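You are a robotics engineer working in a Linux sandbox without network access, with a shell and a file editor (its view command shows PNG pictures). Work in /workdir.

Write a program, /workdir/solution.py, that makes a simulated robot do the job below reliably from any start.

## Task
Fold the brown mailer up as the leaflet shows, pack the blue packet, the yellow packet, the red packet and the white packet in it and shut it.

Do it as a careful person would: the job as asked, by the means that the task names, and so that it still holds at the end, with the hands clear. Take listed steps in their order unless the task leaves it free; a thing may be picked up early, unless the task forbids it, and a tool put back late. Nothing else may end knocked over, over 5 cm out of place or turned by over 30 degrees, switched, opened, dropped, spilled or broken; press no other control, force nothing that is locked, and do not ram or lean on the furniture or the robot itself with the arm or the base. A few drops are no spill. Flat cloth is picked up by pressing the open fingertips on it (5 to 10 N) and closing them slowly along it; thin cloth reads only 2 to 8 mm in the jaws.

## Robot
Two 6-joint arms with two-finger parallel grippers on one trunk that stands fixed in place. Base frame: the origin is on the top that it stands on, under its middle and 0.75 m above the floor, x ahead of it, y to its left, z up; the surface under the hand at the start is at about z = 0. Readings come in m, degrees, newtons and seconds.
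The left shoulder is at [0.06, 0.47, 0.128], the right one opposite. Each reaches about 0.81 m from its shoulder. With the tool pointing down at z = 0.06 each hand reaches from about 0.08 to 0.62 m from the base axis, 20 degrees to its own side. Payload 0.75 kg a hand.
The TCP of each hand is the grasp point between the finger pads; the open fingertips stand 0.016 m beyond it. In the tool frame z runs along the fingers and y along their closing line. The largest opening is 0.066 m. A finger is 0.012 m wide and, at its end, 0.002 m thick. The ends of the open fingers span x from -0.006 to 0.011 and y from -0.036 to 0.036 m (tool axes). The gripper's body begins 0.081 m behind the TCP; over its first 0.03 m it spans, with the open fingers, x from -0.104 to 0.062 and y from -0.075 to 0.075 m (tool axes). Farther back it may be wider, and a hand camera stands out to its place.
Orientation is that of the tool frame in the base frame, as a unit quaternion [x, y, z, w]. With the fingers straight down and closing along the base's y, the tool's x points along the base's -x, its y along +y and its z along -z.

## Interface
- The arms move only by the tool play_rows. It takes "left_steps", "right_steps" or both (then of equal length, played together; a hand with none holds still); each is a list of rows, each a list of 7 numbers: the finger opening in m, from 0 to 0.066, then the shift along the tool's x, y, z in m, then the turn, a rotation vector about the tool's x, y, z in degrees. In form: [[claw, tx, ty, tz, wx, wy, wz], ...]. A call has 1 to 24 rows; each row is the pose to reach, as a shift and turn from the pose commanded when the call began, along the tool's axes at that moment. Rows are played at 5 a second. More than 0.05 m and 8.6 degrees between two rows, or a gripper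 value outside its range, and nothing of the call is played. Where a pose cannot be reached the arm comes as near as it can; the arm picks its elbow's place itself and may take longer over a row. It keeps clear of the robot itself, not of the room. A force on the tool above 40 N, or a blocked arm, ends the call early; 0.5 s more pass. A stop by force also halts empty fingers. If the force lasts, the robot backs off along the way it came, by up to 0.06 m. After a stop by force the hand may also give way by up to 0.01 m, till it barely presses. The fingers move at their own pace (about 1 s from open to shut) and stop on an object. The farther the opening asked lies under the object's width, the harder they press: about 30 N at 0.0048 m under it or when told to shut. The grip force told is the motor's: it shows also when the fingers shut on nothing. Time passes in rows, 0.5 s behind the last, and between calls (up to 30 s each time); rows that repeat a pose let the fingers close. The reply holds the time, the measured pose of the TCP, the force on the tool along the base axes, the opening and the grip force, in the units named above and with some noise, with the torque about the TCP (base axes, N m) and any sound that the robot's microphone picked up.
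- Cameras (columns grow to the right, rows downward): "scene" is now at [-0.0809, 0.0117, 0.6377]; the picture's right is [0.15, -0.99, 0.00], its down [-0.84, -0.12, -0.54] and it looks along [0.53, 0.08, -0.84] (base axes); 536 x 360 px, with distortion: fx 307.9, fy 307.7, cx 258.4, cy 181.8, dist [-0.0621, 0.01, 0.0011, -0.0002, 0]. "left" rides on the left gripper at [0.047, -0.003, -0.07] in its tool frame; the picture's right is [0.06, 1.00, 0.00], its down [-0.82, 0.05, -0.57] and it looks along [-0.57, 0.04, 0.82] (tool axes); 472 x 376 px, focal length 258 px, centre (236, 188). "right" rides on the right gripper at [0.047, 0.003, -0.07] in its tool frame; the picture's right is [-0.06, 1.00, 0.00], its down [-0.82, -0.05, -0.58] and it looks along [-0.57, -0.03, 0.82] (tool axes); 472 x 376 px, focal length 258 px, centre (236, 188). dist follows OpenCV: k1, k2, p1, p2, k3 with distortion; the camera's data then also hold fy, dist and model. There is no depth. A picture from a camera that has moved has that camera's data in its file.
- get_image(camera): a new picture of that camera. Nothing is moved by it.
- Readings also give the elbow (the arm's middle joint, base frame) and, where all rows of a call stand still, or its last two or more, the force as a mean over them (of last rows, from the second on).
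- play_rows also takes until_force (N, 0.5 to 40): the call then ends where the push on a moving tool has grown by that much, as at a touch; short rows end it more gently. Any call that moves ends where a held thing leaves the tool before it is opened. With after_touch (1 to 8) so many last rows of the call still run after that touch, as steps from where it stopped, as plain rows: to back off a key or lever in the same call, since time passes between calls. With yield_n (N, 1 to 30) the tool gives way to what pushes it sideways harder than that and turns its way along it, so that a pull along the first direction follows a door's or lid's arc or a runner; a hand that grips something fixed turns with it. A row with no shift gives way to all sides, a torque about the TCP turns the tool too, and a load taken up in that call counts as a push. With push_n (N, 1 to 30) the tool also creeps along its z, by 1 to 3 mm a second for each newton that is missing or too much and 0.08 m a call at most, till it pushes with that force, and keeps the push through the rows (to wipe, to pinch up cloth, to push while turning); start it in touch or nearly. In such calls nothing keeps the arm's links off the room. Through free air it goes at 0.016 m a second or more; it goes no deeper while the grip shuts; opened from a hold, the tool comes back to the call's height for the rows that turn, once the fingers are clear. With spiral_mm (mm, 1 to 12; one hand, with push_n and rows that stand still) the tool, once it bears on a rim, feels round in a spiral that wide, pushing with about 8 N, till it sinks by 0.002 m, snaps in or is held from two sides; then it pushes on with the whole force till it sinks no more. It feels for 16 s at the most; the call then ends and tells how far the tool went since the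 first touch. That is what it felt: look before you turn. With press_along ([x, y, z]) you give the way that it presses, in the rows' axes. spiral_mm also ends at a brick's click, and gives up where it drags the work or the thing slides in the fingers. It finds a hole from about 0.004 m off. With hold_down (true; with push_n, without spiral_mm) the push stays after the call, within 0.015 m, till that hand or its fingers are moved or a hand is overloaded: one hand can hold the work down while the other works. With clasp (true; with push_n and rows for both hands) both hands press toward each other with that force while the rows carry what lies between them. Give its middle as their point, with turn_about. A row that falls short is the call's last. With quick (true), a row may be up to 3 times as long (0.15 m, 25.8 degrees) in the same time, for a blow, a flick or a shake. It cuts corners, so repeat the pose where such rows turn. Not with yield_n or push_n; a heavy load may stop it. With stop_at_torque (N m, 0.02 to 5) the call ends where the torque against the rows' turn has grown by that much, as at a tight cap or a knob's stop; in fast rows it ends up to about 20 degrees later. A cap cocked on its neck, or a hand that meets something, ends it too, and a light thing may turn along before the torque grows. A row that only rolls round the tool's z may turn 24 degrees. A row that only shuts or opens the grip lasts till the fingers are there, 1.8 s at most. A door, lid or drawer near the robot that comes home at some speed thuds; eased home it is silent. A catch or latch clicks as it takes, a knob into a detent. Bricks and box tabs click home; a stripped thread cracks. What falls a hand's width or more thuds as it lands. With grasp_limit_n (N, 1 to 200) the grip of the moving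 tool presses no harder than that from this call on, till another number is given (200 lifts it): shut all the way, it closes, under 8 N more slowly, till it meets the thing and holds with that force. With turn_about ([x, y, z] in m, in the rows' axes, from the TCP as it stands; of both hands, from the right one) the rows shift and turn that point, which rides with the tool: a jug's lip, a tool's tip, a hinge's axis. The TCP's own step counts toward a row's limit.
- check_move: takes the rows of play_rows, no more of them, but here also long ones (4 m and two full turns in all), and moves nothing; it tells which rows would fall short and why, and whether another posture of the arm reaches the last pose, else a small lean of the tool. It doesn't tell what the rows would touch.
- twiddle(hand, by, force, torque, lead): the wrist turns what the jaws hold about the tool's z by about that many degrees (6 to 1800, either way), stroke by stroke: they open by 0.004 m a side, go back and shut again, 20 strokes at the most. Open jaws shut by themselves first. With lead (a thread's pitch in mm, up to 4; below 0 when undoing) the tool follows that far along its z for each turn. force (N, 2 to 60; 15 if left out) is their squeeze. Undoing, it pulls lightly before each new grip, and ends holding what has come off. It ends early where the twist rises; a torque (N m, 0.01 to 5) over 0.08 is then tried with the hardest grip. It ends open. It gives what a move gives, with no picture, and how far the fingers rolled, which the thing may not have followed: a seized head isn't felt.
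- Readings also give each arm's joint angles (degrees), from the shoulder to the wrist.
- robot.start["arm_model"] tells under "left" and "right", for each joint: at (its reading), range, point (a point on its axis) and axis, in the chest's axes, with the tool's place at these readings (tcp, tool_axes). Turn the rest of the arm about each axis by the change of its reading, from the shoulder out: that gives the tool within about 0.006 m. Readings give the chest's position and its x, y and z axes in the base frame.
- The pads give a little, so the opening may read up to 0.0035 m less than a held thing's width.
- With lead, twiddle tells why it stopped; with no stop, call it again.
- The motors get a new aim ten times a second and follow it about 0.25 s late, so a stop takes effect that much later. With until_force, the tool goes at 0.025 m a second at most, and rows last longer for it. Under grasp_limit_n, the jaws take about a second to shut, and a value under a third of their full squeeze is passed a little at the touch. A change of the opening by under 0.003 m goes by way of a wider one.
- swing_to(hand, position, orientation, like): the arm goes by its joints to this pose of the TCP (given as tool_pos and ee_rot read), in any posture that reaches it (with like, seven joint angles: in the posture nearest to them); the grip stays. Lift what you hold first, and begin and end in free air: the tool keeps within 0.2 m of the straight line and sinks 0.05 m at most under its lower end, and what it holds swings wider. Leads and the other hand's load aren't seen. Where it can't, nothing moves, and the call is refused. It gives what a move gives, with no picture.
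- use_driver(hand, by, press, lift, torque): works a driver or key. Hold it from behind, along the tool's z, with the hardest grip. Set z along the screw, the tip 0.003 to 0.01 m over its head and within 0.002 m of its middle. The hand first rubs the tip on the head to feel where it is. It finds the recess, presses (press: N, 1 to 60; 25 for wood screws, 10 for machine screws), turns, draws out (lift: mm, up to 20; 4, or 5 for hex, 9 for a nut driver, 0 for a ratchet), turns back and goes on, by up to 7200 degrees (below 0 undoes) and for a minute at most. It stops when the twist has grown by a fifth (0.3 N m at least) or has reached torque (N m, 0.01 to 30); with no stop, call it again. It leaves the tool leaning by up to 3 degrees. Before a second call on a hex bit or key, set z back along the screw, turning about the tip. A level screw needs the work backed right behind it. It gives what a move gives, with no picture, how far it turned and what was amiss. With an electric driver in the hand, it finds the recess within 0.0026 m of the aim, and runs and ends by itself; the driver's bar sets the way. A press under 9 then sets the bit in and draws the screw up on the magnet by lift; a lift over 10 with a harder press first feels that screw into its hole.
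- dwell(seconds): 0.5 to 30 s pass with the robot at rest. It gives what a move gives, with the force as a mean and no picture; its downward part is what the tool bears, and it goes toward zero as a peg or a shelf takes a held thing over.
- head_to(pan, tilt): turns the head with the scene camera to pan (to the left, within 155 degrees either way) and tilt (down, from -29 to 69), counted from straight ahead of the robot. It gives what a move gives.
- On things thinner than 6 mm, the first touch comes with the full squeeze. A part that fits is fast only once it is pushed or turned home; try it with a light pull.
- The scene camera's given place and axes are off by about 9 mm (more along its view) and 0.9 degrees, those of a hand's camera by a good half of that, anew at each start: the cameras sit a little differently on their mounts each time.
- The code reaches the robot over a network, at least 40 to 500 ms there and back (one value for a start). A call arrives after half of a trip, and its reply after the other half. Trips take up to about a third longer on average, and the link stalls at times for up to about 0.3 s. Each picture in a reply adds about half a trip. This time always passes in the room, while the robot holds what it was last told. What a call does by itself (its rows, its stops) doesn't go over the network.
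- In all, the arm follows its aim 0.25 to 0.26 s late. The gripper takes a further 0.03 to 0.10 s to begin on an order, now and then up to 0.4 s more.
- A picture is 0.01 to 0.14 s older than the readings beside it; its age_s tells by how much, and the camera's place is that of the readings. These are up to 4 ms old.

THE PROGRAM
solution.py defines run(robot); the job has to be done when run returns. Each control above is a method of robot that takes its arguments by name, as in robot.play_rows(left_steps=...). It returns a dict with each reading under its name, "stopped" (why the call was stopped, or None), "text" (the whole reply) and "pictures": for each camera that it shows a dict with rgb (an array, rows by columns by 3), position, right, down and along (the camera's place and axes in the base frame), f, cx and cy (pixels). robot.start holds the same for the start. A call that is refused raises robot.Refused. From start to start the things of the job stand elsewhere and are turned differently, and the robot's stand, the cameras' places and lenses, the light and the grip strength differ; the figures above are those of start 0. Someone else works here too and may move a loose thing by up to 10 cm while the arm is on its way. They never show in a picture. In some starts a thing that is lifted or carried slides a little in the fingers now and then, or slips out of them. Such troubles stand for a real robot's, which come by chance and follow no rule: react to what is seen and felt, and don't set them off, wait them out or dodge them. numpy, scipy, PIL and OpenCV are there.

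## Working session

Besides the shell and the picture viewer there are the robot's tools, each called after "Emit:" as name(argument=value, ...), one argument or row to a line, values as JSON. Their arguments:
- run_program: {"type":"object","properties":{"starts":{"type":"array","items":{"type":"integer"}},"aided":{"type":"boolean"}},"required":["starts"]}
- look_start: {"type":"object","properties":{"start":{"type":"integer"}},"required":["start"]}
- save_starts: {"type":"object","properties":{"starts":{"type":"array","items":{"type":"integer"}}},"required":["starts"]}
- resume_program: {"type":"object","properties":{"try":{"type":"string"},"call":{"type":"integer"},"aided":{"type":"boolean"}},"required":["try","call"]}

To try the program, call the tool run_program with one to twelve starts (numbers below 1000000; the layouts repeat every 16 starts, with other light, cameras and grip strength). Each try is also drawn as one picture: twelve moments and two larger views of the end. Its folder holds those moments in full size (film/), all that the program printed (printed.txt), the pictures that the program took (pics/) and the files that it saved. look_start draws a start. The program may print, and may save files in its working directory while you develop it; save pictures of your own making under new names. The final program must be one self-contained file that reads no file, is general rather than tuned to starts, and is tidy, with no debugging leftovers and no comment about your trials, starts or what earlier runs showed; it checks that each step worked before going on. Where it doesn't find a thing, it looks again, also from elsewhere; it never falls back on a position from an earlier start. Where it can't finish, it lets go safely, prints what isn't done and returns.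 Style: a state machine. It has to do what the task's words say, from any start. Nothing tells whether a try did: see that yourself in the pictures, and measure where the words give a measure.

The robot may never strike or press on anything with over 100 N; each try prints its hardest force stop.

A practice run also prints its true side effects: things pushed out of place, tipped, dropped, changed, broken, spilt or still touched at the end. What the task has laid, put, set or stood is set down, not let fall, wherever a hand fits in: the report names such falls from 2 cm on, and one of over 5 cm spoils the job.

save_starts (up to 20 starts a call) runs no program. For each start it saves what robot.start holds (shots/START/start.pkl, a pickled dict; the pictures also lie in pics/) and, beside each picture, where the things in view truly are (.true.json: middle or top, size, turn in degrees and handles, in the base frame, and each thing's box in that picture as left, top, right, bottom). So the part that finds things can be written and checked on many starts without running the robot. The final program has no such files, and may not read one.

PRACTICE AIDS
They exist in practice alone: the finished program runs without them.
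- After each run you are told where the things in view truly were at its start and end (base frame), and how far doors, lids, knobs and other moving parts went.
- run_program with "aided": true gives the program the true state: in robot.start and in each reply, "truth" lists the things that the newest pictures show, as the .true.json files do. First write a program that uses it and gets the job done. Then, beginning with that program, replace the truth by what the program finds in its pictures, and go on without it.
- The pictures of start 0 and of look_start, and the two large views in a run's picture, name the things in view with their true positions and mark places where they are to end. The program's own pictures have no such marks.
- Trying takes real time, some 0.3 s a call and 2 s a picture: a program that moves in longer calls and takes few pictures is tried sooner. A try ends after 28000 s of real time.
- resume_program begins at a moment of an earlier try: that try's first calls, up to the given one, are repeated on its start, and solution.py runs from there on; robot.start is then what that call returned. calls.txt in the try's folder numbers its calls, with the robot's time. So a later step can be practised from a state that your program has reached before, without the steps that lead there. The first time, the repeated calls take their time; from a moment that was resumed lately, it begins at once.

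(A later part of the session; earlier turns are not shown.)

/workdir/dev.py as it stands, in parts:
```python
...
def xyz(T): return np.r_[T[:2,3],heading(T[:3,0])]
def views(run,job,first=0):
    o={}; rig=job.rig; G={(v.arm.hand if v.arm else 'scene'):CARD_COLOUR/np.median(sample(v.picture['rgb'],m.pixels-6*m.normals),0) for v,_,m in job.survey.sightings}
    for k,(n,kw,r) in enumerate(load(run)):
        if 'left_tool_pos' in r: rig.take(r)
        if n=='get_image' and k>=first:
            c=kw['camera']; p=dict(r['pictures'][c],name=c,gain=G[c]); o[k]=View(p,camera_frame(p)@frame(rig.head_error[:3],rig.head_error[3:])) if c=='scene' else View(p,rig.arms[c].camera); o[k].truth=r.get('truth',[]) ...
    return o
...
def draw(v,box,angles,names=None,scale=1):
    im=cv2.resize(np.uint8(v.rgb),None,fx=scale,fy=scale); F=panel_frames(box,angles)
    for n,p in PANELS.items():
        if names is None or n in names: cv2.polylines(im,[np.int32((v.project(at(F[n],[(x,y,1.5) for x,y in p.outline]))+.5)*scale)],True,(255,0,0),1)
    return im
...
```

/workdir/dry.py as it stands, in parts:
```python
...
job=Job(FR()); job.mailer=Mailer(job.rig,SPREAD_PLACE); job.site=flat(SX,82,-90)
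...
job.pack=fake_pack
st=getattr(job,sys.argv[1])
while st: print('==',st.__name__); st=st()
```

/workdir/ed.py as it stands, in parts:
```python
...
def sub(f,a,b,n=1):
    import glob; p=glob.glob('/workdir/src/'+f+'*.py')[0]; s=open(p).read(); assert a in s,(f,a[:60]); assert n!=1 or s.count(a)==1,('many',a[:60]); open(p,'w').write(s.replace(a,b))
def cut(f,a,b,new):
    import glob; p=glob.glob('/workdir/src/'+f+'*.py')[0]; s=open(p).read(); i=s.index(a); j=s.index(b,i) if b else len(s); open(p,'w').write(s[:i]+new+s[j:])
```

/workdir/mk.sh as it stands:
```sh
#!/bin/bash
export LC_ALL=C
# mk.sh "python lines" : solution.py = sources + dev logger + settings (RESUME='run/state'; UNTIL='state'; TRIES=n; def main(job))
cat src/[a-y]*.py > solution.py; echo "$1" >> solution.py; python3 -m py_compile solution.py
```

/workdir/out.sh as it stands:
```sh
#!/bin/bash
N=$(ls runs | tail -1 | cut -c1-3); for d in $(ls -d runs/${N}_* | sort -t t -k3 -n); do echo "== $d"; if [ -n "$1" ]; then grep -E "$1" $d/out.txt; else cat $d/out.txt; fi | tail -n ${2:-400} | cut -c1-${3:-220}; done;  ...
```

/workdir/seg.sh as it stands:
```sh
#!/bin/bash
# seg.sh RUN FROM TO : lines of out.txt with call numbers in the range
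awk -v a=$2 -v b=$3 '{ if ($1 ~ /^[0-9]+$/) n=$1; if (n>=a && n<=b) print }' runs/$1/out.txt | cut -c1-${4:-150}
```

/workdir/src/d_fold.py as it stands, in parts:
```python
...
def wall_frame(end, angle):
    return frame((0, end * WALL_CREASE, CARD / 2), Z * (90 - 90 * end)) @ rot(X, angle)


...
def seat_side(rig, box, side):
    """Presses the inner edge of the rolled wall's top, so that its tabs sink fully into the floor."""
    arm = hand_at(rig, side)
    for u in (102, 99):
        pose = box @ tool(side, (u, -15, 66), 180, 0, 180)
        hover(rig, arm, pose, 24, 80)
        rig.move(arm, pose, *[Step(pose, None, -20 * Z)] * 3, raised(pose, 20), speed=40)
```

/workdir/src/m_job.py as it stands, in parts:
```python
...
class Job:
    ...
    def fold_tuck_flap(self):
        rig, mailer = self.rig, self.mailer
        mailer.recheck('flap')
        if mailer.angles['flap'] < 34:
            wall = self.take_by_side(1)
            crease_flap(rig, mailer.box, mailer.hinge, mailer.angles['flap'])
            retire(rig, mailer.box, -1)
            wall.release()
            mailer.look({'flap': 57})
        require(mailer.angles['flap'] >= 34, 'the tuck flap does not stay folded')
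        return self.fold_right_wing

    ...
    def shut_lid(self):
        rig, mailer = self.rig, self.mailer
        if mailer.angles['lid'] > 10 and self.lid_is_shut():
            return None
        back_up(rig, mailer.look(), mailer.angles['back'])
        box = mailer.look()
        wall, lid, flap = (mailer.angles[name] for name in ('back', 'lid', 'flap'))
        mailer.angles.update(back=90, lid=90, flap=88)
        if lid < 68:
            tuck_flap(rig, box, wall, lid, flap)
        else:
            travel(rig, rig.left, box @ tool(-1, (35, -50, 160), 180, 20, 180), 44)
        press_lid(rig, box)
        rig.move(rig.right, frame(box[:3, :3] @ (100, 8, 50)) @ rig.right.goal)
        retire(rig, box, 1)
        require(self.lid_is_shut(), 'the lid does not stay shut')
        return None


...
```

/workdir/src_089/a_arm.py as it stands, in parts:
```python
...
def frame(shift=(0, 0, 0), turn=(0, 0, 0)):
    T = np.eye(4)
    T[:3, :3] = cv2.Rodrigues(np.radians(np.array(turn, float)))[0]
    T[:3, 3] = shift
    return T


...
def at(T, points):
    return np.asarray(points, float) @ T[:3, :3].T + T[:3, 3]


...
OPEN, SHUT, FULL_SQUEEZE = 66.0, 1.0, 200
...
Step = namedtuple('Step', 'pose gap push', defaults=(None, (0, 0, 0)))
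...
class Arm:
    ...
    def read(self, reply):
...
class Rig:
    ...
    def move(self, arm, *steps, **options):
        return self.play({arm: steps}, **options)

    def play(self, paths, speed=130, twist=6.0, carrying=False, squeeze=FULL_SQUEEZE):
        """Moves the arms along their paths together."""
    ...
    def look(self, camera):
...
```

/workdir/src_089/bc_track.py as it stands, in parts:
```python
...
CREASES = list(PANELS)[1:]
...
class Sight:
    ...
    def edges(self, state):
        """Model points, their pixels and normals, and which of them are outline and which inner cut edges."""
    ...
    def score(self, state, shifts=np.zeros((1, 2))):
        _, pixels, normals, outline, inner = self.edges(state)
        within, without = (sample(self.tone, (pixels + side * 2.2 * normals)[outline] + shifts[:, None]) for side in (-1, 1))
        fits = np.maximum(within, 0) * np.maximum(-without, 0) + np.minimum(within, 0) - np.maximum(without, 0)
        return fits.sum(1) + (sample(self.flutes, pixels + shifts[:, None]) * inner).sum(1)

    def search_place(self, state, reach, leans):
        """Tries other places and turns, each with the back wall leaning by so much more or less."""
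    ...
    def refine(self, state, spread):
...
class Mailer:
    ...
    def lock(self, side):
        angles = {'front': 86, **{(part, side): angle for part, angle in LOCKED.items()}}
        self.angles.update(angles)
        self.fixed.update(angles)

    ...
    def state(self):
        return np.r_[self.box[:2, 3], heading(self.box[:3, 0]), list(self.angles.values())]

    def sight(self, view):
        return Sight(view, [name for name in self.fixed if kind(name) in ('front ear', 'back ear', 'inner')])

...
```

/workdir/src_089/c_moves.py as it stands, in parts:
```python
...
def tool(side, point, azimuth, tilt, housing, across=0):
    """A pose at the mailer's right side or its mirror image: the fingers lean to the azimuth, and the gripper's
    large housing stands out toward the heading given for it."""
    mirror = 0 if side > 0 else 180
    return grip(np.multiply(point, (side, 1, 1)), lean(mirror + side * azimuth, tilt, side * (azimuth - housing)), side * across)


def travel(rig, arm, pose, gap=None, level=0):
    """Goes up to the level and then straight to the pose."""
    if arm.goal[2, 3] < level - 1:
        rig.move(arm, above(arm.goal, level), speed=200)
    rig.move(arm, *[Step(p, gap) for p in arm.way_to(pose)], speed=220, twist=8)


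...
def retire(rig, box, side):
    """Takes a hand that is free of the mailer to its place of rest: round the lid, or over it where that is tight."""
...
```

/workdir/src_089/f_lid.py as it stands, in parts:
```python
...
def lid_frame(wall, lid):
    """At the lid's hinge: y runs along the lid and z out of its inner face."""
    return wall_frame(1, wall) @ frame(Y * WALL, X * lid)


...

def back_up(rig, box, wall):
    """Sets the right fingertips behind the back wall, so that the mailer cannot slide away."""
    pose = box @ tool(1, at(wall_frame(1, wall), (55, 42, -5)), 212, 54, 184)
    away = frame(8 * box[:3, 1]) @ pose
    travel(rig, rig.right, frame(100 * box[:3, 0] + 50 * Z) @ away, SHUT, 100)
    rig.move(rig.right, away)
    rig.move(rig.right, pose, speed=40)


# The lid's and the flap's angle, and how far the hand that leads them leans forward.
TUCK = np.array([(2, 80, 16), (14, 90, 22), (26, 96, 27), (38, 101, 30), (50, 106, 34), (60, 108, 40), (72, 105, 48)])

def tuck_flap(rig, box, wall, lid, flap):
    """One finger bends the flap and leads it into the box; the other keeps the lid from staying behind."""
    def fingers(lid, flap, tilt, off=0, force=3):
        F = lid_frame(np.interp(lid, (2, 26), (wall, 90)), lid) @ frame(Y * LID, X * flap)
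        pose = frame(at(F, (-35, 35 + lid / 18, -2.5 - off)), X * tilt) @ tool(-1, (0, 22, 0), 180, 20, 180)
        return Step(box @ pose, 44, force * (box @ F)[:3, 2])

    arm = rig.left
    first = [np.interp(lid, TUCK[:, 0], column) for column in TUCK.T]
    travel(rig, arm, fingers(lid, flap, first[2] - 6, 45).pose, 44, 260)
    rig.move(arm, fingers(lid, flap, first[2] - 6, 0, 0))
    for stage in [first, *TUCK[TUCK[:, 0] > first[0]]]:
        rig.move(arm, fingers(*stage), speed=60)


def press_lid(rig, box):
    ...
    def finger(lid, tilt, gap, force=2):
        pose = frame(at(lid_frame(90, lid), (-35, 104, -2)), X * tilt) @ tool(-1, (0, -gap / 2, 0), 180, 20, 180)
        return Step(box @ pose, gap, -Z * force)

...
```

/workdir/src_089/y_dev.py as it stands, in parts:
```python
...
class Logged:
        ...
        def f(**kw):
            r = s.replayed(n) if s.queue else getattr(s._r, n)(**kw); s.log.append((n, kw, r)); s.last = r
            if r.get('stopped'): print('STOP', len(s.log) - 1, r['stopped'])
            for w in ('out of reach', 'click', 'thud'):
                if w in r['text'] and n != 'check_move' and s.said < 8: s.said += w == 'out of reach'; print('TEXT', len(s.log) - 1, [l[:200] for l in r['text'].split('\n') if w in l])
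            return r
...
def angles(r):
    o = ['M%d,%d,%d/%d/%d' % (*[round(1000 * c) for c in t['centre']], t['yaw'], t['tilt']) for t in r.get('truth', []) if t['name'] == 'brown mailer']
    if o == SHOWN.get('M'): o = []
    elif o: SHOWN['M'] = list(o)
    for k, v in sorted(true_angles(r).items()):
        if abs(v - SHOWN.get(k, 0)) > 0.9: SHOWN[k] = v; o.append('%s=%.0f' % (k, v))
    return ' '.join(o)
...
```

```bash
cd /workdir; for s in 25 29; do echo "== $s"; n=$(grep 'STATE fold_right_wing ' runs/089_start$s/out.txt | cut -d' ' -f1); ./seg.sh 089_start$s $n $((n+25)) 130 | grep -vE "retire|travel"; done; grep -h -A2 "travel<fold_wing" runs/089_start*/out.txt | grep -E " .fold_wing" | sed -e 's/^[0-9]* *.fold_wing//' | paste - - | cut -c1-170
```

```text
== 25
474 LOOK fold_tuck_flap q202 236,84,-90 err -1.9,2.4,0.1
474 STATE fold_right_wing call 474 M238,82,2/-91/0 llw=90 lwt=89 rwt=80
475 LOOK recheck q202 236,84,-90 err -1.9,2.5,0.2
477  .__init__<hold_side l e0,2,-1 F0,-1,5 w8.6 M237,83,2/-91/0 liw=91 riw=99
478 LOOK bring q169 235,84,-90 err -1.0,1.7,0.2
480  .fold_wing r e3,-1,1 F-2,-8,-2 w53.4 M232,81,4/-94/1 bw=87 low=90 rlw=32
481  .fold_wing r e16,-9,-0 F-3,-13,3 w41.3 M234,82,3/-93/1 bw=91 l=10 rlw=21
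482  .fold_wing r e6,-3,1 F-8,-11,3 w4.3 M237,84,2/-91/0 l=4 rlw=25
483  .fold_wing r e-2,1,1 F7,7,-5 w47.6 M231,81,2/-94/0 rlw=14
486  .withdraw<release l e-1,1,0 F-0,-1,-7 w39.4 lwt=88
489 LOOK fold_wing q187 229,83,-93 err -1.3,2.4,0.6 l=-1(2) rlw=45(14)
fold right wing: a wing of the lid does not stay folded
489 STATE fold_right_wing2 call 489 M231,81,2/-94/0 llw=90 lwt=88 rlw=14 rwt=80
490 LOOK recheck q229 229,83,-93 err -1.3,2.5,0.8 l=-1(2)
492  .__init__<hold_side l e0,1,-1 F-1,1,4 w8.6 M231,80,2/-94/0 liw=92
493 LOOK bring q192 229,82,-93 err -1.2,2.7,0.9 l=-1(2)
495  .fold_wing r e-2,1,-0 F-4,-9,2 w53.0 M226,79,2/-96/0 rbe=90 rlw=51
496  .fold_wing r e3,2,-0 F-5,-9,2 w41.7 M228,80,2/-95/0 l=0 rlw=129
497  .fold_wing r e3,-1,-2 F-7,-10,4 w7.4 M231,81,2/-94/0 rlw=172
498  .fold_wing r e-1,0,-0 F6,8,-5 w48.4 rlw=90
== 29
507 LOOK fold_tuck_flap q206 243,82,-93 err -0.5,-1.0,0.2
507 STATE fold_right_wing call 507 M244,83,2/-94/0 bw=87 llw=92 rbe=90 rwt=84
508 LOOK recheck q208 243,81,-93 err -0.6,-1.0,0.1
510  .__init__<hold_side l e0,0,-2 F0,-3,5 w8.8 liw=90 riw=96
511 LOOK bring q176 243,81,-93 err -0.7,-1.7,0.2
512  .carry<bring l e-0,0,0 F0,-0,3 w8.8 M236,84,3/-90/1
513 LOOK bring q175 235,81,-90 err -0.7,-2.0,-0.4
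515  .fold_wing r e2,-1,-2 F0,-6,-2 w52.8 M227,82,3/-94/1 bw=92 rlw=16
516  .fold_wing r e13,-5,-1 F-3,-10,2 w40.9 M226,82,3/-95/1 l=9 rlw=14
517  .fold_wing r e8,-3,-3 F-6,-10,4 w3.5 M235,86,3/-90/1 l=6 low=90 rlw=21
518  .fold_wing r e-1,1,1 F7,8,-5 w47.6 M229,81,2/-93/1 rlw=6
521  .withdraw<release l e0,-2,0 F1,-1,-7 w39.5 M229,82,2/-92/0 lwt=89
524 LOOK fold_wing q214 227,80,-92 err -1.2,-1.3,-0.8 l=-2(1) rlw=28(6)
fold right wing: a wing of the lid does not stay folded
524 STATE fold_right_wing2 call 524 M229,82,2/-92/0 bw=91 llw=92 rbe=90 rlw=6 rwt=83
525 LOOK recheck q251 227,80,-92 err -1.1,-1.2,-0.8 l=-2(1)
527  .__init__<hold_side l e-0,-1,-1 F-0,-2,6 w8.8 M229,80,2/-92/0 liw=92
528 LOOK bring q216 228,78,-92 err -0.8,-1.2,-0.5 l=-2(1)
530  .fold_wing r e2,-1,-2 F-3,-11,2 w53.2 M222,78,3/-96/1 rlw=39
531  .fold_wing r e4,-1,-3 F-7,-11,1 w41.6 M226,80,2/-94/0 rlw=128
532  .fold_wing r e4,-2,-2 F-6,-12,2 w7.7 M229,81,2/-92/0 l=-0 rlw=172
 l e3,1,-0 F11,3,-4 w53.4 M229,77,4/-89/1 llw=32 row=90	 l e1,-0,-1 F-6,6,2 w41.9 M231,77,2/-90/1 llw=128
 r e1,-2,-1 F-0,-7,-2 w53.4 M234,74,4/-96/1 bw=86 low=90 rlw=35	 r e3,-2,-2 F-6,-10,2 w41.9 M238,76,3/-94/1 bw=88 l=-0 rlw=129
 l e0,1,-1 F11,2,-4 w53.6 M233,78,4/-88/1 llw=39 lwt=91 row=90	 l e1,1,-2 F-8,6,2 w42.5 M235,78,2/-89/0 llw=125
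 r e1,0,-1 F3,-4,-4 w53.3 M234,76,4/-93/1 bw=87 low=90 rlw=40	 r e3,-1,-2 F-6,-9,1 w42.1 M237,78,2/-91/0 l=1 rlw=128
 l e-0,1,-0 F11,2,-4 w52.9 M226,87,4/-87/1 llw=36 row=90	 l e1,1,-1 F-6,6,2 w41.9 M231,86,2/-89/0 bw=87 l=2 llw=122
 r e1,-1,-3 F0,-7,-2 w53.6 M229,86,4/-93/1 bw=87 low=90 rlw=37	 r e6,-3,-1 F-5,-10,1 w41.9 M233,88,3/-91/1 bw=88 l=1 rlw=124
 l e-0,1,-0 F10,2,-4 w53.1 M229,88,3/-87/1 llw=38 row=90	 l e1,1,-1 F-7,6,3 w42.1 M231,87,2/-88/0 bw=86 llw=126
 r e2,-1,-2 F-2,-8,-2 w52.8 M232,86,4/-92/1 bw=87 low=90 rlw=39	 r e3,-2,-1 F-7,-10,2 w41.6 M235,88,2/-91/0 rlw=124
 l e2,1,-0 F12,1,-5 w53.0 M233,84,4/-88/1 llw=34 lwt=91 row=90	 l e3,0,-2 F-8,8,2 w41.9 M236,83,2/-89/0 llw=130
 r e-1,-2,-1 F-1,-8,-1 w53.0 M236,81,4/-95/1 bw=86 low=90 rlw=37	 r e2,-1,-1 F-6,-9,2 w41.9 M240,83,2/-93/0 bw=85 rlw=123
 l e-2,2,-1 F11,2,-4 w52.7 M219,79,4/-88/1 bw=86 llw=40 row=90	 l e1,-0,-0 F-7,7,2 w42.0 M221,78,2/-89/0 bw=85 l=-2 llw=126
 r e1,-1,-1 F-1,-5,-2 w52.7 M219,75,5/-93/2 bw=86 low=90 rlw=39	 r e3,-2,-2 F-6,-10,2 w41.8 M223,77,2/-90/0 l=-0 rlw=121
 l e-1,1,-1 F12,2,-5 w53.4 M239,88,4/-88/1 llw=38 row=90	 l e2,0,-1 F-6,6,3 w41.4 M241,88,2/-89/0 l=-2 llw=128
 r e0,-0,-1 F-0,-6,-2 w53.4 M242,88,4/-94/1 bw=86 low=90 rlw=39	 r e3,-1,-1 F-6,-10,2 w41.6 M245,90,2/-93/0 bw=85 l=1 rlw=126
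 l e-1,1,0 F11,2,-5 w53.0 M232,83,4/-88/1 llw=40 row=90	 l e0,2,-1 F-7,6,2 w41.8 M234,82,2/-89/0 llw=124
 r e1,-1,-1 F-2,-7,-3 w53.6 M235,81,4/-94/1 bw=86 low=90 rlw=38	 r e4,-1,-1 F-6,-10,2 w41.8 M238,83,2/-92/0 rlw=127
 l e-1,2,1 F10,2,-5 w53.0 M230,84,4/-88/1 llw=35	 l e1,2,-1 F-8,6,3 w42.1 M233,83,2/-89/0 llw=125
 r e3,-1,1 F-2,-8,-2 w53.4 M232,81,4/-94/1 bw=87 low=90 rlw=32	 r e16,-9,-0 F-3,-13,3 w41.3 M234,82,3/-93/1 bw=91 l=10 rlw=21
 r e-2,1,-0 F-4,-9,2 w53.0 M226,79,2/-96/0 rbe=90 rlw=51	 r e3,2,-0 F-5,-9,2 w41.7 M228,80,2/-95/0 l=0 rlw=129
 l e1,1,-1 F10,2,-5 w53.5 M227,86,4/-88/1 bw=86 llw=35 row=90	 l e2,0,-1 F-7,7,3 w41.9 M231,85,2/-90/0 llw=124
 r e-0,0,1 F-4,-10,1 w52.8 M231,84,5/-95/2 bw=87 low=90 rlw=40	 r e3,0,-2 F-6,-9,1 w42.2 M236,86,2/-93/0 rlw=123
 l e2,1,0 F12,1,-5 w52.8 M231,84,5/-88/2 bw=86 llw=32 row=90	 l e1,0,-1 F-7,7,2 w42.3 M235,82,3/-90/1 bw=87 llw=126
 r e2,-1,-2 F0,-6,-2 w52.8 M227,82,3/-94/1 bw=92 rlw=16	 r e13,-5,-1 F-3,-10,2 w40.9 M226,82,3/-95/1 l=9 rlw=14
 r e2,-1,-2 F-3,-11,2 w53.2 M222,78,3/-96/1 rlw=39	 r e4,-1,-3 F-7,-11,1 w41.6 M226,80,2/-94/0 rlw=128
 l e1,1,-0 F10,2,-5 w53.6 M228,86,4/-89/1 llw=37 row=90	 l e1,1,-0 F-7,7,4 w41.6 M230,85,2/-90/0 bw=86 l=-1 llw=125
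 r e1,0,0 F-2,-8,0 w52.8 M230,84,4/-95/1 bw=87 low=90 rlw=39	 r e3,-1,-0 F-7,-10,2 w42.0 M234,86,2/-93/1 rlw=125
```

```bash
cd /workdir; for s in 14 15 17 19 20 22 23 24 25 26 29 43; do echo -n "$s: "; n=$(grep 'STATE roll_left_wall ' runs/089_start$s/out.txt | cut -d' ' -f1); ./seg.sh 089_start$s $((n-14)) 900 230 | grep -E " \..*rwt=" | sed -E 's/^[0-9]+ +\.([a-z_<]+) .*rwt=([0-9]+).*/\1=\2/' | tr '\n' ' '; echo; done
```

```text
14: pinch_side=72 pinch_side=74 seat_side=82 seat_side=87 withdraw<release=86 withdraw<release=85 
15: pinch_side=71 pinch_side=73 seat_side=84 seat_side=87 withdraw<release=86 withdraw<release=85 withdraw<release=84 
17: pinch_side=76 pinch_side=80 seat_side=88 seat_side=90 withdraw<release=88 withdraw<release=87 
19: pinch_side=72 pinch_side=77 seat_side=88 seat_side=90 withdraw<release=88 withdraw<release=87 withdraw<release=86 
20: pinch_side=73 pinch_side=76 seat_side=86 seat_side=89 withdraw<release=88 withdraw<release=87 withdraw<release=86 
22: pinch_side=74 pinch_side=80 seat_side=84 seat_side=88 withdraw<release=87 
23: pinch_side=71 pinch_side=76 seat_side=84 seat_side=88 withdraw<release=86 withdraw<release=85 
24: pinch_side=72 pinch_side=76 seat_side=83 seat_side=86 withdraw<release=84 withdraw<release=83 
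25: pinch_side=72 pinch_side=74 seat_side=81 seat_side=84 pinch_side=83 withdraw<release=81 
26: pinch_side=72 pinch_side=80 pinch_side=79 seat_side=86 seat_side=89 withdraw<release=88 withdraw<release=87 withdraw<release=86 
29: pinch_side=73 pinch_side=78 seat_side=84 seat_side=87 withdraw<release=86 withdraw<release=84 withdraw<release=84 
43: pinch_side=71 pinch_side=73 seat_side=82 seat_side=85 withdraw<release=84 withdraw<release=83 withdraw<release=82 
```

```bash
cd /workdir; cat ed.py; python3 - <<'E'
from ed import *
cut('f_lid','def back_up(','# The lid\'s and the flap\'s angle','''def back_stop(box, wall, off=0, force=0):
    """The right fingertips behind the back wall, so that the mailer cannot slide away."""
    return Step(box @ tool(1, at(wall_frame(1, wall), (40, 42, -4 - off)), 212, 54, 184), SHUT, -force * box[:3, 1])


def back_up(rig, box, wall):
    away = back_stop(box, wall, 8).pose
    travel(rig, rig.right, frame(110 * box[:3, 0] + 50 * Z) @ away, SHUT, 100)
    rig.move(rig.right, away)
    rig.move(rig.right, back_stop(box, wall), speed=40)


''')
sub('f_lid','(38, 101, 30), (50, 106, 34), (60, 108, 40), (72, 105, 48)','(38, 102, 30), (50, 107, 34), (60, 109, 40), (72, 106, 48)')
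sub('f_lid','at(F, (-35, 35','at(F, (15, 35')
sub('f_lid','(-35, 104, -2)','(15, 104, -2)')
sub('f_lid','''    def fingers(lid, flap, tilt, off=0, force=3):
        F = lid_frame(np.interp(lid, (2, 26), (wall, 90)), lid) @''','''    def upright(lid):
        return np.interp(lid, (2, 26), (wall, 90))

    def fingers(lid, flap, tilt, off=0, force=3):
        F = lid_frame(upright(lid), lid) @''')
sub('f_lid','''        rig.move(arm, fingers(*stage), speed=60)''','''        stop = back_stop(box, upright(stage[0]), force=np.interp(stage[0], (26, 50), (0, 1.5)))
        rig.play({arm: [fingers(*stage)], rig.right: [stop]}, speed=60)''')
sub('m_job','tool(-1, (35, -50, 160)','tool(-1, (-15, -50, 160)')
sub('m_job','(100, 8, 50)','(110, 14, 50)')
sub('m_job','''            mailer.look({'flap': 57})
''','''            seat_side(rig, mailer.look({'flap': 57}), 1)
            retire(rig, mailer.box, 1)
''')
E
sed -n 46,90p src/f_lid.py; cat > /tmp/d.py <<'E'
s=open('/workdir/dry.py').read()
s=s.replace("st=getattr(job,sys.argv[1])","job.mailer.box=job.site; job.mailer.lock(1); job.mailer.lock(-1); job.mailer.angles.update({'back':87,('wing',-1):90}); job.lid_is_shut=lambda:True; st=getattr(job,sys.argv[1])")
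exec(s)
E
python3 /tmp/d.py fold_tuck_flap 224
```

```text
# from ed import *; sub(file, old, new)
def sub(f,a,b,n=1):
    import glob; p=glob.glob('/workdir/src/'+f+'*.py')[0]; s=open(p).read(); assert a in s,(f,a[:60]); assert n!=1 or s.count(a)==1,('many',a[:60]); open(p,'w').write(s.replace(a,b))
def cut(f,a,b,new):
    import glob; p=glob.glob('/workdir/src/'+f+'*.py')[0]; s=open(p).read(); i=s.index(a); j=s.index(b,i) if b else len(s); open(p,'w').write(s[:i]+new+s[j:])

def back_stop(box, wall, off=0, force=0):
    """The right fingertips behind the back wall, so that the mailer cannot slide away."""
    return Step(box @ tool(1, at(wall_frame(1, wall), (40, 42, -4 - off)), 212, 54, 184), SHUT, -force * box[:3, 1])


def back_up(rig, box, wall):
    away = back_stop(box, wall, 8).pose
    travel(rig, rig.right, frame(110 * box[:3, 0] + 50 * Z) @ away, SHUT, 100)
    rig.move(rig.right, away)
    rig.move(rig.right, back_stop(box, wall), speed=40)


# The lid's and the flap's angle, and how far the hand that leads them leans forward.
TUCK = np.array([(2, 80, 16), (14, 90, 22), (26, 96, 27), (38, 102, 30), (50, 107, 34), (60, 109, 40), (72, 106, 48)])


def tuck_flap(rig, box, wall, lid, flap):
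    """One finger bends the flap and leads it into the box; the other keeps the lid from staying behind."""
    def upright(lid):
        return np.interp(lid, (2, 26), (wall, 90))

    def fingers(lid, flap, tilt, off=0, force=3):
        F = lid_frame(upright(lid), lid) @ frame(Y * LID, X * flap)
        pose = frame(at(F, (15, 35 + lid / 18, -2.5 - off)), X * tilt) @ tool(-1, (0, 22, 0), 180, 20, 180)
        return Step(box @ pose, 44, force * (box @ F)[:3, 2])

    arm = rig.left
    first = [np.interp(lid, TUCK[:, 0], column) for column in TUCK.T]
    travel(rig, arm, fingers(lid, flap, first[2] - 6, 45).pose, 44, 260)
    rig.move(arm, fingers(lid, flap, first[2] - 6, 0, 0))
    for stage in [first, *TUCK[TUCK[:, 0] > first[0]]]:
        stop = back_stop(box, upright(stage[0]), force=np.interp(stage[0], (26, 50), (0, 1.5)))
        rig.play({arm: [fingers(*stage)], rig.right: [stop]}, speed=60)


def press_lid(rig, box):
    """Takes the leading finger off the flap and pushes the lid home with the one that lies on it."""
    def finger(lid, tilt, gap, force=2):
        pose = frame(at(lid_frame(90, lid), (15, 104, -2)), X * tilt) @ tool(-1, (0, -gap / 2, 0), 180, 20, 180)
        return Step(box @ pose, gap, -Z * force)

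    rig.move(rig.left, finger(74, 34, 44), finger(76, 20, 44), finger(79, 15, OPEN), speed=50, twist=4)
    rig.move(rig.left, finger(84, 15, OPEN), finger(90, 15, OPEN), finger(91, 15, OPEN, 6), WAIT, speed=25)
    rig.move(rig.left, raised(rig.left.goal, 70))
== fold_tuck_flap
crease_flap<fold_tuck_flap<<module> {'l body:wingL': -2}
crease_flap<fold_tuck_flap<<module> {'l body:wingL': 0}
travel<hover<seat_side {'r body:flap': 2}
seat_side<fold_tuck_flap<<module> {'r body:flap': 4}
seat_side<fold_tuck_flap<<module> {'r body:flap': 4}
retire<fold_tuck_flap<<module> {'r F': 28}
== fold_right_wing
fold_wing<fold_wing<fold_right_wing {'r body:wingR': -2}
fold_wing<fold_wing<fold_right_wing {'r body:wingR': -2}
== shut_lid
back_up<shut_lid<<module> {'r leaflet': -1}
back_up<shut_lid<<module> {'r F': 28, 'r body:lid': 3, 'r body:wingR': 2}
tuck_flap<shut_lid<<module> {'r F': 28}
tuck_flap<shut_lid<<module> {'r F': 28}
tuck_flap<shut_lid<<module> {'l pole': 38}
press_lid<shut_lid<<module> {'l pole': 43}
```

```bash
cd /workdir; python3 - <<'E'
from ed import *
sub('f_lid','at(F, (15, 35','at(F, (0, 35')
sub('f_lid','(15, 104, -2)','(0, 104, -2)')
sub('f_lid','(40, 42, -4 - off)','(52, 42, -4 - off)')
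sub('f_lid','back_stop(box, wall, 8)','back_stop(box, wall, 7)')
sub('f_lid','110 * box[:3, 0]','100 * box[:3, 0]')
sub('m_job','tool(-1, (-15, -50, 160)','tool(-1, (0, -50, 160)')
sub('m_job','(110, 14, 50)','(100, 12, 50)')
sub('d_fold','(u, -15, 66)','(u, -24, 66)')
E
python3 /tmp/d.py fold_tuck_flap 224;  python3 /tmp/d.py fold_tuck_flap 235; cp -r src /tmp/src_new; cp src_089/f_lid.py src/; python3 /tmp/d.py shut_lid 224; cp /tmp/src_new/f_lid.py src/
```

```text
== fold_tuck_flap
crease_flap<fold_tuck_flap<<module> {'l body:wingL': -2}
crease_flap<fold_tuck_flap<<module> {'l body:wingL': 0}
== fold_right_wing
fold_wing<fold_wing<fold_right_wing {'r body:wingR': -2}
fold_wing<fold_wing<fold_right_wing {'r body:wingR': -2}
== shut_lid
back_up<shut_lid<<module> {'r leaflet': 0}
tuck_flap<shut_lid<<module> {'l pole': 47}
== fold_tuck_flap
crease_flap<fold_tuck_flap<<module> {'l body:wingL': -2}
crease_flap<fold_tuck_flap<<module> {'l body:wingL': 0}
retire<fold_tuck_flap<<module> {'r F': 28}
== fold_right_wing
fold_wing<fold_wing<fold_right_wing {'r body:wingR': -2}
fold_wing<fold_wing<fold_right_wing {'r body:wingR': -2}
== shut_lid
back_up<shut_lid<<module> {'r leaflet': -11}
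back_up<shut_lid<<module> {'r F': 28, 'r leaflet': -4}
tuck_flap<shut_lid<<module> {'r leaflet': -4}
tuck_flap<shut_lid<<module> {'r leaflet': -2}
tuck_flap<shut_lid<<module> {'r leaflet': -1}
tuck_flap<shut_lid<<module> {'r leaflet': -1}
tuck_flap<shut_lid<<module> {'r leaflet': -1}
tuck_flap<shut_lid<<module> {'r leaflet': -1}
tuck_flap<shut_lid<<module> {'r leaflet': -1}
shut_lid<<module> {'r leaflet': 0}
retire<shut_lid<<module> {'r leaflet': 5}
== shut_lid
back_up<shut_lid<<module> {'r body:wingR': -3, 'r leaflet': -2}
back_up<shut_lid<<module> {'r body:wingR': -4, 'r leaflet': 2}
```

```bash
cd /workdir; ./mk.sh "TRIES=2; RESUME='089_start20/shut_lid2'"
```

```text
(no output)
```

Emit:
resume_program(
  try="089_start20",
  call=512,
  aided=true,
)

```text
start 20: the program ran to its end; ended at 1452 s after 42 calls; force stops 0; side effects: none; picture: runs/090_start20/film.png
truly, at the start (base frame, m): brown mailer middle [0.233, 0.37, 0.002], turned -91.0 degrees; blue packet middle [0.597, 0.291, 0.008], turned -121.0 degrees; brown mailer inside top [0.237, 0.37, 0.003], turned -91.0 degrees; yellow packet middle [0.302, 0.02, 0.008], turned -47.0 degrees; red packet middle [0.363, 0.104, 0.008], turned 11.0 degrees; white packet middle [0.157, 0.046, 0.008], turned -5.0 degrees; leaflet middle [0.494, -0.51, 0.133], turned -90.0 degrees; large grey hook middle [0.301, -0.326, 0.005], turned -10.0 degrees; brown mailer back wall middle [0.331, 0.368, 0.002], turned to -0.0 degrees (shut 90.0, open 0.0); white hanger frame middle [0.157, -0.51, 0.01], turned -90.0 degrees; brown mailer lid middle [0.428, 0.366, 0.002], turned to 0.0 degrees (shut 90.0, open 0.0); brown mailer right back ear middle [0.327, 0.233, 0.002], turned to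 0.0 degrees (shut 90.0, open 0.0); white neck cover middle [0.275, -0.21, 0.007], turned -78.0 degrees; brown mailer right lid wing middle [0.426, 0.245, 0.002], turned to 0.0 degrees (shut 90.0, open 0.0); brown mailer left back ear middle [0.333, 0.503, 0.002], turned to 0.0 degrees (shut 90.0, open 0.0); brown mailer left lid wing middle [0.432, 0.486, 0.002], turned to 0.0 degrees (shut 90.0, open 0.0)
truly, at the end (base frame, m): white neck cover middle [0.275, -0.21, 0.007], turned -78.0 degrees; wide steel spring middle [0.2, -0.185, 0.01], turned -70.0 degrees; large grey hook middle [0.301, -0.326, 0.005], turned -10.0 degrees; black grip pad middle [0.195, -0.255, 0.004], turned -105.0 degrees; brown mailer right wall top middle [0.23, -0.014, 0.065], turned to 84.8 degrees (shut 90.0, open 0.0); brown mailer left wall top middle [0.274, 0.191, 0.065], turned to 89.1 degrees (shut 90.0, open 0.0); blue hanger jaw middle [0.074, -0.243, 0.012], turned -96.0 degrees; white hanger lever middle [0.094, -0.166, 0.004], turned -85.0 degrees; brown mailer right outer wall middle [0.229, -0.017, 0.033], turned to 89.6 degrees (shut 90.0, open 0.0); brown mailer left outer wall middle [0.275, 0.195, 0.033], turned to 89.6 degrees (shut 90.0, open 0.0); brown mailer right inner wall middle [0.23, -0.01, 0.034], turned to 94.6 degrees (shut 90.0, open 0.0); brown mailer right lid wing middle [0.231, -0.006, 0.039], turned to 89.9 degrees (shut 90.0, open 0.0); brown mailer left inner wall middle [0.273, 0.188, 0.034], turned to 90.3 degrees (shut 90.0, open 0.0); brown mailer left lid wing middle [0.272, 0.184, 0.039], turned to 89.9 degrees (shut 90.0, open 0.0); teal dryer arm middle [0.475, 0.598, 0.008], turned -173.0 degrees; grey end stop middle [0.02, -0.34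, 0.007], turned -100.0 degrees
truly, parts that move: brown mailer back wall turns from 90 (shut) to 0 (open) degrees: -0 at the start, -0.5 to 140.5 on the way, 91.2 at the end; brown mailer lid turns from 90 (shut) to 0 (open) degrees: 0 at the start, -2.9 to 90.9 on the way, 90.9 at the end; brown mailer right back ear turns from 90 (shut) to 0 (open) degrees: 0 at the start, -32.2 to 166.3 on the way, 89.6 at the end; brown mailer right lid wing turns from 90 (shut) to 0 (open) degrees: 0 at the start, 0 to 172 on the way, 89.9 at the end; brown mailer left back ear turns from 90 (shut) to 0 (open) degrees: 0 at the start, 0 to 169.7 on the way, 89.6 at the end; brown mailer left lid wing turns from 90 (shut) to 0 (open) degrees: 0 at the start, 0 to 172 on the way, 89.9 at the end; brown mailer left outer wall turns from 90 (shut) to 0 (open) degrees: 0 at the start, 0 to 90.4 on the way, 89.6 at the end; brown mailer left wall top turns from 90 (shut) to 0 (open) degrees: 0 at the start, 0 to 94.5 on the way, 89.1 at the end
```

```bash
cd /workdir; ./out.sh "" 70 140 | grep -vE "retire|travel"
```

```text
== runs/090_start20
512 STATE shut_lid call 512 M252,87,2/-97/0 llw=90 lwt=89 rlw=90 rwt=85
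514 INSPECT l=49(57) tf=47(46)
516 LOOK shut_lid q299 248,86,-97 err -3.2,-0.4,-0.6 l=50(57)
518  .back_up r e-2,-1,-3 F-7,-8,3 w0.0 
519  .back_up r e-1,-0,-1 F11,10,-6 w0.0 M252,87,2/-98/0
520 LOOK shut_lid q283 248,86,-97 err -3.3,-0.4,0.3
523  .tuck_flap l e-1,-2,1 F-1,-2,5 w44.2 
524  .tuck_flap l e-3,-2,-2 F-4,-0,7 w44.7 r e-2,-1,1 F3,2,1 w0.0 l=54 tf=102
525  .tuck_flap l e-2,-1,-3 F-4,-1,4 w44.7 r e-1,-2,1 F6,4,0 w0.0 M254,87,2/-98/0
526  .tuck_flap l e0,0,-0 F-2,0,6 w44.7 r e-0,-2,1 F5,4,-4 w0.0 M256,88,2/-99/0 l=63 tf=104
527  .tuck_flap l e1,1,-0 F-1,-2,6 w44.5 r e-1,-2,1 F4,2,-4 w0.0 M256,88,2/-100/0 l=75 tf=100
528  .press_lid l e2,1,-1 F-1,9,-0 w66.0 M254,89,2/-101/0 l=79 tf=98
529  .press_lid l e1,1,-1 F-1,3,8 w66.0 M253,89,2/-101/0 l=91 tf=89
530  .press_lid l e-0,0,-0 F1,-2,-7 w65.8 
531  .shut_lid r e-1,-1,0 F9,8,-4 w0.0 M252,89,2/-102/0
535 INSPECT l=82(91) tf=74(89)
shut lid: the lid does not stay shut
536 STATE shut_lid2 call 536 M252,89,2/-102/0 liw=90 low=90 lwt=89 riw=95 rlw=90 row=90 rwt=85
538 INSPECT l=83(91) tf=74(89)
540 LOOK shut_lid q275 248,88,-102 err -3.6,-0.7,-0.2 l=76(91) tf=78(89)
542  .back_up r e-2,-1,-2 F-8,-8,3 w0.0 
543  .back_up r e-1,-1,2 F10,8,-6 w0.0 
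544 LOOK shut_lid q262 248,88,-102 err -3.7,-0.7,-0.2 l=74(91) tf=76(89)
546  .press_lid l e-1,1,-2 F-3,9,-2 w66.0 
547  .press_lid l e-1,-0,-1 F-1,6,9 w65.8 
548  .press_lid l e-2,-0,0 F-0,-1,-7 w66.0 
549  .shut_lid r e1,-0,3 F9,7,-5 w0.0 
553 INSPECT l=82(91) tf=72(89)
shut lid: the lid does not stay shut
Not done: "shut lid" and the steps after it. Packed: yellow, red, white, blue.
END liw=90 llw=90 low=90 lwt=89 riw=95 rlw=90 row=90 rwt=85 b -42,-20,-1 y 41,37,4 r -36,31,-176 w 39,-22,-1
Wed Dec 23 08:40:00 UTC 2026
```

```bash
cd /workdir; grep -h "INSPECT l=" runs/089_start*/out.txt | tr '\n' ' '; sed -n 1,120p src/bc_track.py; cat > li.py <<'E'
from dev import *
job=state('090_start20/shut_lid2'); V=views('090_start20',job,530); m=job.mailer
ims=[draw(V[535],m.box,m.angles,['lid','front','floor',('outer',-1),('wing',-1),'back'],2)]
A=dict(m.angles,lid=91,flap=89); ims.append(draw(V[535],m.box,A,['lid','front','floor',('outer',-1),('wing',-1),'back'],2))
cv2.imwrite('v/m.png',np.hstack(ims)[...,::-1]); print(m.angles['back'],xyz(m.box))
E
python3 li.py
```

```text
526 INSPECT l=87(91) tf=65(89) 532 INSPECT l=87(91) tf=68(89) 512 INSPECT l=87(91) tf=70(89) 555 INSPECT l=86(91) tf=67(89) 511 INSPECT l=49(57) tf=47(46) 514 INSPECT l=49(57) tf=47(46) 534 INSPECT l=51(55) tf=46(46) 537 INSPECT l=51(55) tf=46(46) 557 INSPECT l=52(54) tf=45(46) 513 INSPECT l=86(91) tf=69(89) 575 INSPECT l=87(91) tf=70(89) 548 INSPECT l=87(91) tf=68(89) 527 INSPECT l=87(91) tf=68(89) 544 INSPECT l=87(91) tf=68(89) 562 INSPECT l=86(91) tf=67(89) 530 INSPECT l=87(91) tf=67(89) 

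# ---------------------------------------------------------------- the mailer while it is folded

CREASES = list(PANELS)[1:]
CLOSED_EDGES = {'floor': (0, 1, 2, 3), 'back': (1, 3), 'lid': (0, 1, 2, 3), 'outer': (1, 3), 'top': (0, 1, 2, 3)}


def kind(name):
    return name if isinstance(name, str) else name[0]


def panel_edges():
    """Points round all panels: the panel's number, place, direction, outward normal, and whether the card is cut there."""
    rows = []
    for number, (name, panel) in enumerate(PANELS.items()):
        corners = np.array([(x, y, CARD / 2) for x, y in panel.outline])
        sense = np.sign(cv2.contourArea(np.float32(panel.outline), oriented=True))
        for k, ends in enumerate(zip(corners, np.roll(corners, -1, 0))):
            cut = k not in CLOSED_EDGES.get(kind(name), (4,) if name == 'front' else (len(corners) - 1,))
            rows += [(number, p, t, sense * np.cross(t, Z), cut and abs(p[0]) != 104) for p, t in zip(*along_edges(ends))]
    return [np.array(column) for column in zip(*rows)]


def panel_bounds():
    """Each panel as the space between lines in 16 directions."""
    directions = np.array([(cos(a), sin(a)) for a in np.arange(0, 360, 22.5)])
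    return directions, np.array([(panel.outline @ directions.T).max(0) for panel in PANELS.values()])


RIM_PANEL, RIM_POINTS, RIM_TANGENTS, RIM_OUTWARD, RIM_CUT = panel_edges()
BOUND_DIRECTIONS, BOUNDS = panel_bounds()


def state_frames(state):
    return np.array(list(panel_frames(flat(*state[:3]), dict(zip(CREASES, state[3:]))).values()))


def placed(frames, points):
    return np.einsum('nij,nj->ni', frames[:, :3, :3], points) + frames[:, :3, 3]


def crossings(frames, eye, points):
    """Where the sight lines to the points meet each panel: 1 is at the point, infinity nowhere."""
    back = inv(frames)
    start = (back[:, :3, :3] @ eye + back[:, :3, 3])[:, None]
    rays = (points - eye) @ back[:, :3, :3].transpose(0, 2, 1)
    t = (CARD / 2 - start[..., 2]) / (rays[..., 2] + 1e-9)
    hits = start[..., :2] + t[..., None] * rays[..., :2]
    return np.where(np.all(hits @ BOUND_DIRECTIONS.T <= BOUNDS[:, None], -1), t, np.inf)


class Sight:
    """Compares a scene picture with states of the mailer: x, y, yaw and the angles of its creases.

    The evidence is its outline against the background and, where card lies before card, the flutes in cut edges."""

    def __init__(self, view, hidden):
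        self.view = view
        self.shown = np.array([name not in hidden for name in PANELS])[RIM_PANEL]
        self.tone = cv2.GaussianBlur(view.card - np.maximum(view.mat, view.pale), (0, 0), 1)
        self.warmth = cv2.GaussianBlur(view.rgb[..., 0] - view.rgb[..., 2], (0, 0), 0.7)
        light = np.log(view.rgb[..., :2].sum(2) + 30)
        detail = np.abs(cv2.GaussianBlur(light, (0, 0), 0.6) - cv2.GaussianBlur(light, (0, 0), 1.4))
        within = cv2.erode(cv2.morphologyEx(view.card, cv2.MORPH_CLOSE, np.ones((5, 5))), np.ones((5, 5)))
        detail = cv2.GaussianBlur(detail, (0, 0), 1.0)
        self.detail = detail / np.median(detail[within > 0]) * within
        self.flutes = np.clip((self.detail - 4) / 3, -1, 1) * within

    def edges(self, state):
        """Model points, their pixels and normals, and which of them are outline and which inner cut edges."""
        view, frames = self.view, state_frames(state)
        own, eye = frames[RIM_PANEL], view.camera[:3, 3]
        points = placed(own, RIM_POINTS)
        aside = unit(np.cross(placed(own, RIM_POINTS + RIM_TANGENTS) - points, points - eye))
        outward = placed(own, RIM_POINTS + RIM_OUTWARD) - points
        aside *= np.where(np.sum(aside * outward, 1) < 0, -1, 1)[:, None]
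        local = RIM_POINTS + np.outer(np.sign(np.sum(aside * own[:, :3, 2], 1)), Z * CARD / 2)
        others = np.arange(len(frames))[:, None] != RIM_PANEL
        outline = self.shown.copy()
        for gap in (6, 3, 0.3):
            covered = np.isfinite(crossings(frames, eye, (placed(own, local) + gap * aside)[outline]))
            outline[outline] = ~(covered & others[:, outline]).any(0)
        inner = self.shown & RIM_CUT & ~outline & (np.sum(outward * unit(eye - points), 1) > 0.3)
        inner[inner] = (crossings(frames, eye, points[inner]) > 0.995).all(0)
        local[inner] = RIM_POINTS[inner]
        points = placed(own, local)
        pixels = view.project(points)
        return local, pixels, unit(view.project(points + aside) - pixels), outline, inner

    def score(self, state, shifts=np.zeros((1, 2))):
        _, pixels, normals, outline, inner = self.edges(state)
        within, without = (sample(self.tone, (pixels + side * 2.2 * normals)[outline] + shifts[:, None]) for side in (-1, 1))
        fits = np.maximum(within, 0) * np.maximum(-without, 0) + np.minimum(within, 0) - np.maximum(without, 0)
        return fits.sum(1) + (sample(self.flutes, pixels + shifts[:, None]) * inner).sum(1)

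    def search_place(self, state, reach, leans):
        """Tries other places and turns, each with the back wall leaning by so much more or less."""
        shifts = np.array(list(itertools.product(np.arange(-reach, reach + 1, 2.0 if reach < 20 else 3.0), repeat=2)))
        turned = [state + np.r_[0, 0, turn, [change * (name == 'back') for name in CREASES]]
                  for turn in np.arange(-reach, reach + 1, 4) / 2 for change in leans]
        scores = np.array([self.score(s, shifts) for s in turned])
        k, j = np.unravel_index(scores.argmax(), scores.shape)
        middle = np.r_[state[:2], 50]
        scale = self.view.project(middle + np.array([X, Y])) - self.view.project(middle)
        return np.r_[state[:2] + shifts[j] @ np.linalg.inv(scale), turned[k][2:]]

    def search_angle(self, state, name, angles):
        """Takes another angle for the crease only if that fits clearly better."""
        k = 3 + CREASES.index(name)
        tried = [np.r_[state[:k], a, state[k + 1:]] for a in np.r_[state[k], angles]]
        return max(tried, key=lambda s: self.score(s)[0] - min(abs(s[k] - state[k]) / 5, 4))

    def refine(self, state, spread):
        prior = state
        for reach in (6, 3, 2):
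            local, pixels, normals, outline, inner = self.edges(state)
            n = normals[:, None]
            line = pixels[:, None] + np.arange(-reach, reach + .1, .25)[:, None] * n
            drop = sample(self.warmth, line - n) - sample(self.warmth, line + n)
90 [248.7  86.6 -97.7]
```

View /workdir/v/m.png

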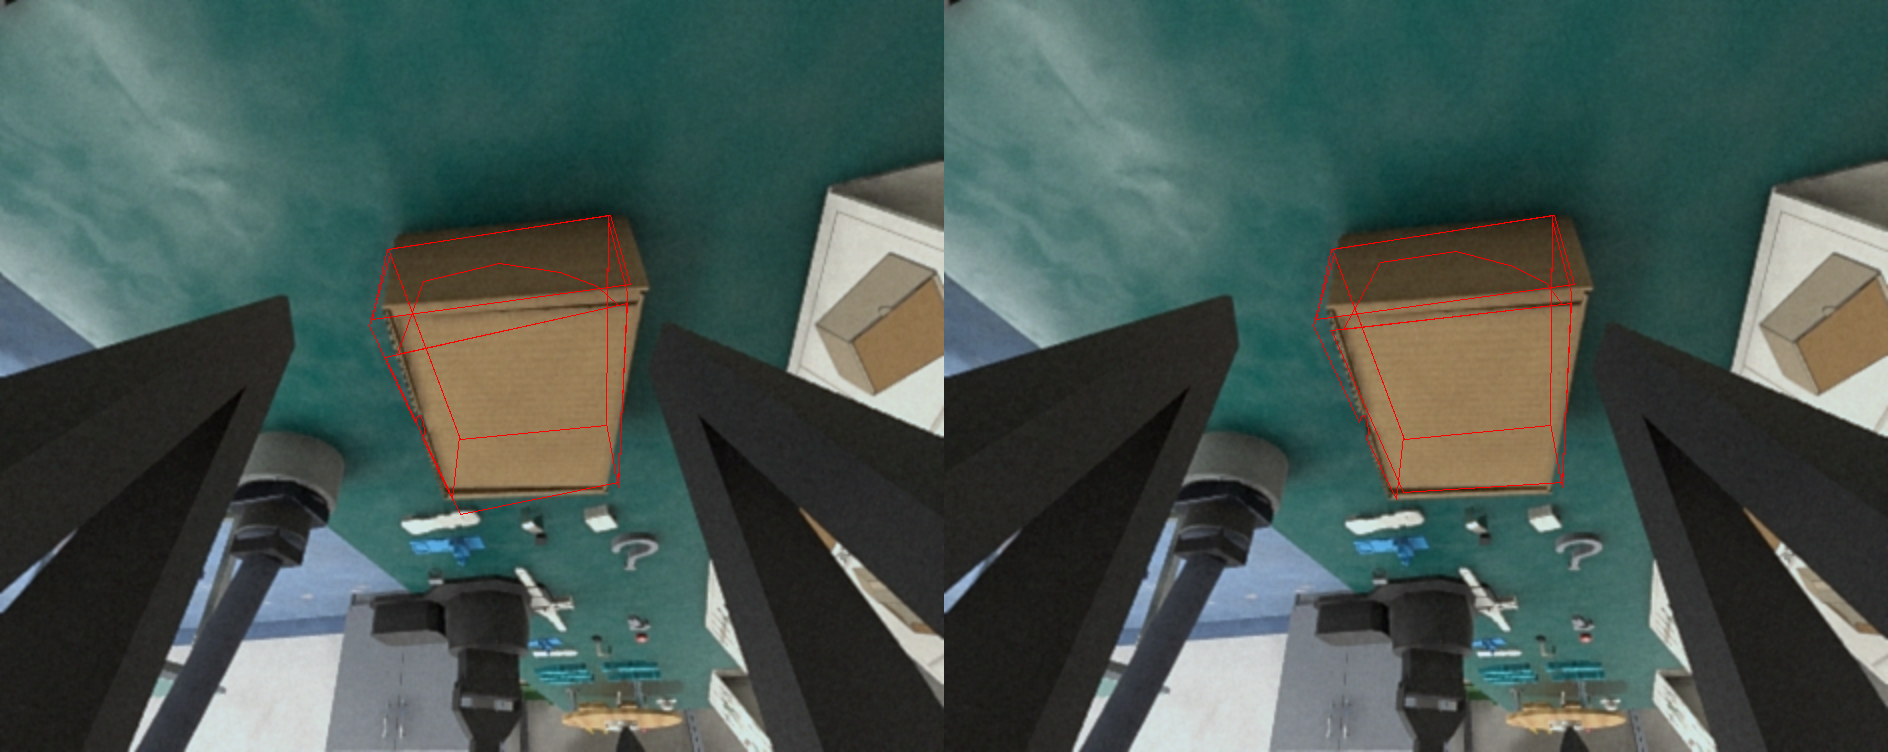

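```bash
cd /workdir; cat > li.py <<'E'
from dev import *
import re
ims=[]
for run,st,k in (('090_start20','shut_lid2',535),('089_start23','shut_lid',575)):
    job=state(run+'/'+st); V=views(run,job,k); m=job.mailer
    m.angles.update(back=90,lid=90,flap=89,front=89)
    s=m.sight(V[k]); x=m.state
    for _ in range(2): x=s.search_place(x,8,(0,))
    x=s.refine(x,np.r_[10,10,4,[.1]*len(CREASES)]); print(x[:3])
    i=3+CREASES.index('lid')
    for a in range(70,95,2):
        y=x.copy(); y[i]=a; _,p,n,o,inn=s.edges(y); print(a,'%.0f(%d,%d)'%(s.score(y)[0],o.sum(),inn.sum()),end=' ')
    _,p,n,o,inn=s.edges(x); im=np.uint8(np.dstack([s.tone*120+128]*3)); im=cv2.resize(im,None,fx=3,fy=3)
    for q in p[o]: cv2.circle(im,tuple(np.int32(q*3+1)),2,(0,0,255),-1)
    for q in p[inn]: cv2.circle(im,tuple(np.int32(q*3+1)),2,(255,0,0),-1)
    ims.append(im[250:850,450:1100]); print()
cv2.imwrite('v/m.png',np.hstack(ims))
E
python3 li.py
```

```text
[ 248.5   90.  -102.5]
70 31(264,17) 72 37(305,0) 74 48(298,6) 76 70(302,2) 78 91(301,0) 80 139(329,2) 82 167(330,3) 84 193(331,3) 86 188(302,2) 88 153(250,2) 90 152(250,1) 92 152(250,0) 94 151(250,0) 
[245.5  89.2 -94.4]
70 35(262,18) 72 31(271,9) 74 20(334,0) 76 23(335,0) 78 27(335,0) 80 37(332,2) 82 47(332,3) 84 72(301,3) 86 95(270,2) 88 84(253,1) 90 84(253,1) 92 83(253,0) 94 82(253,0) 
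```

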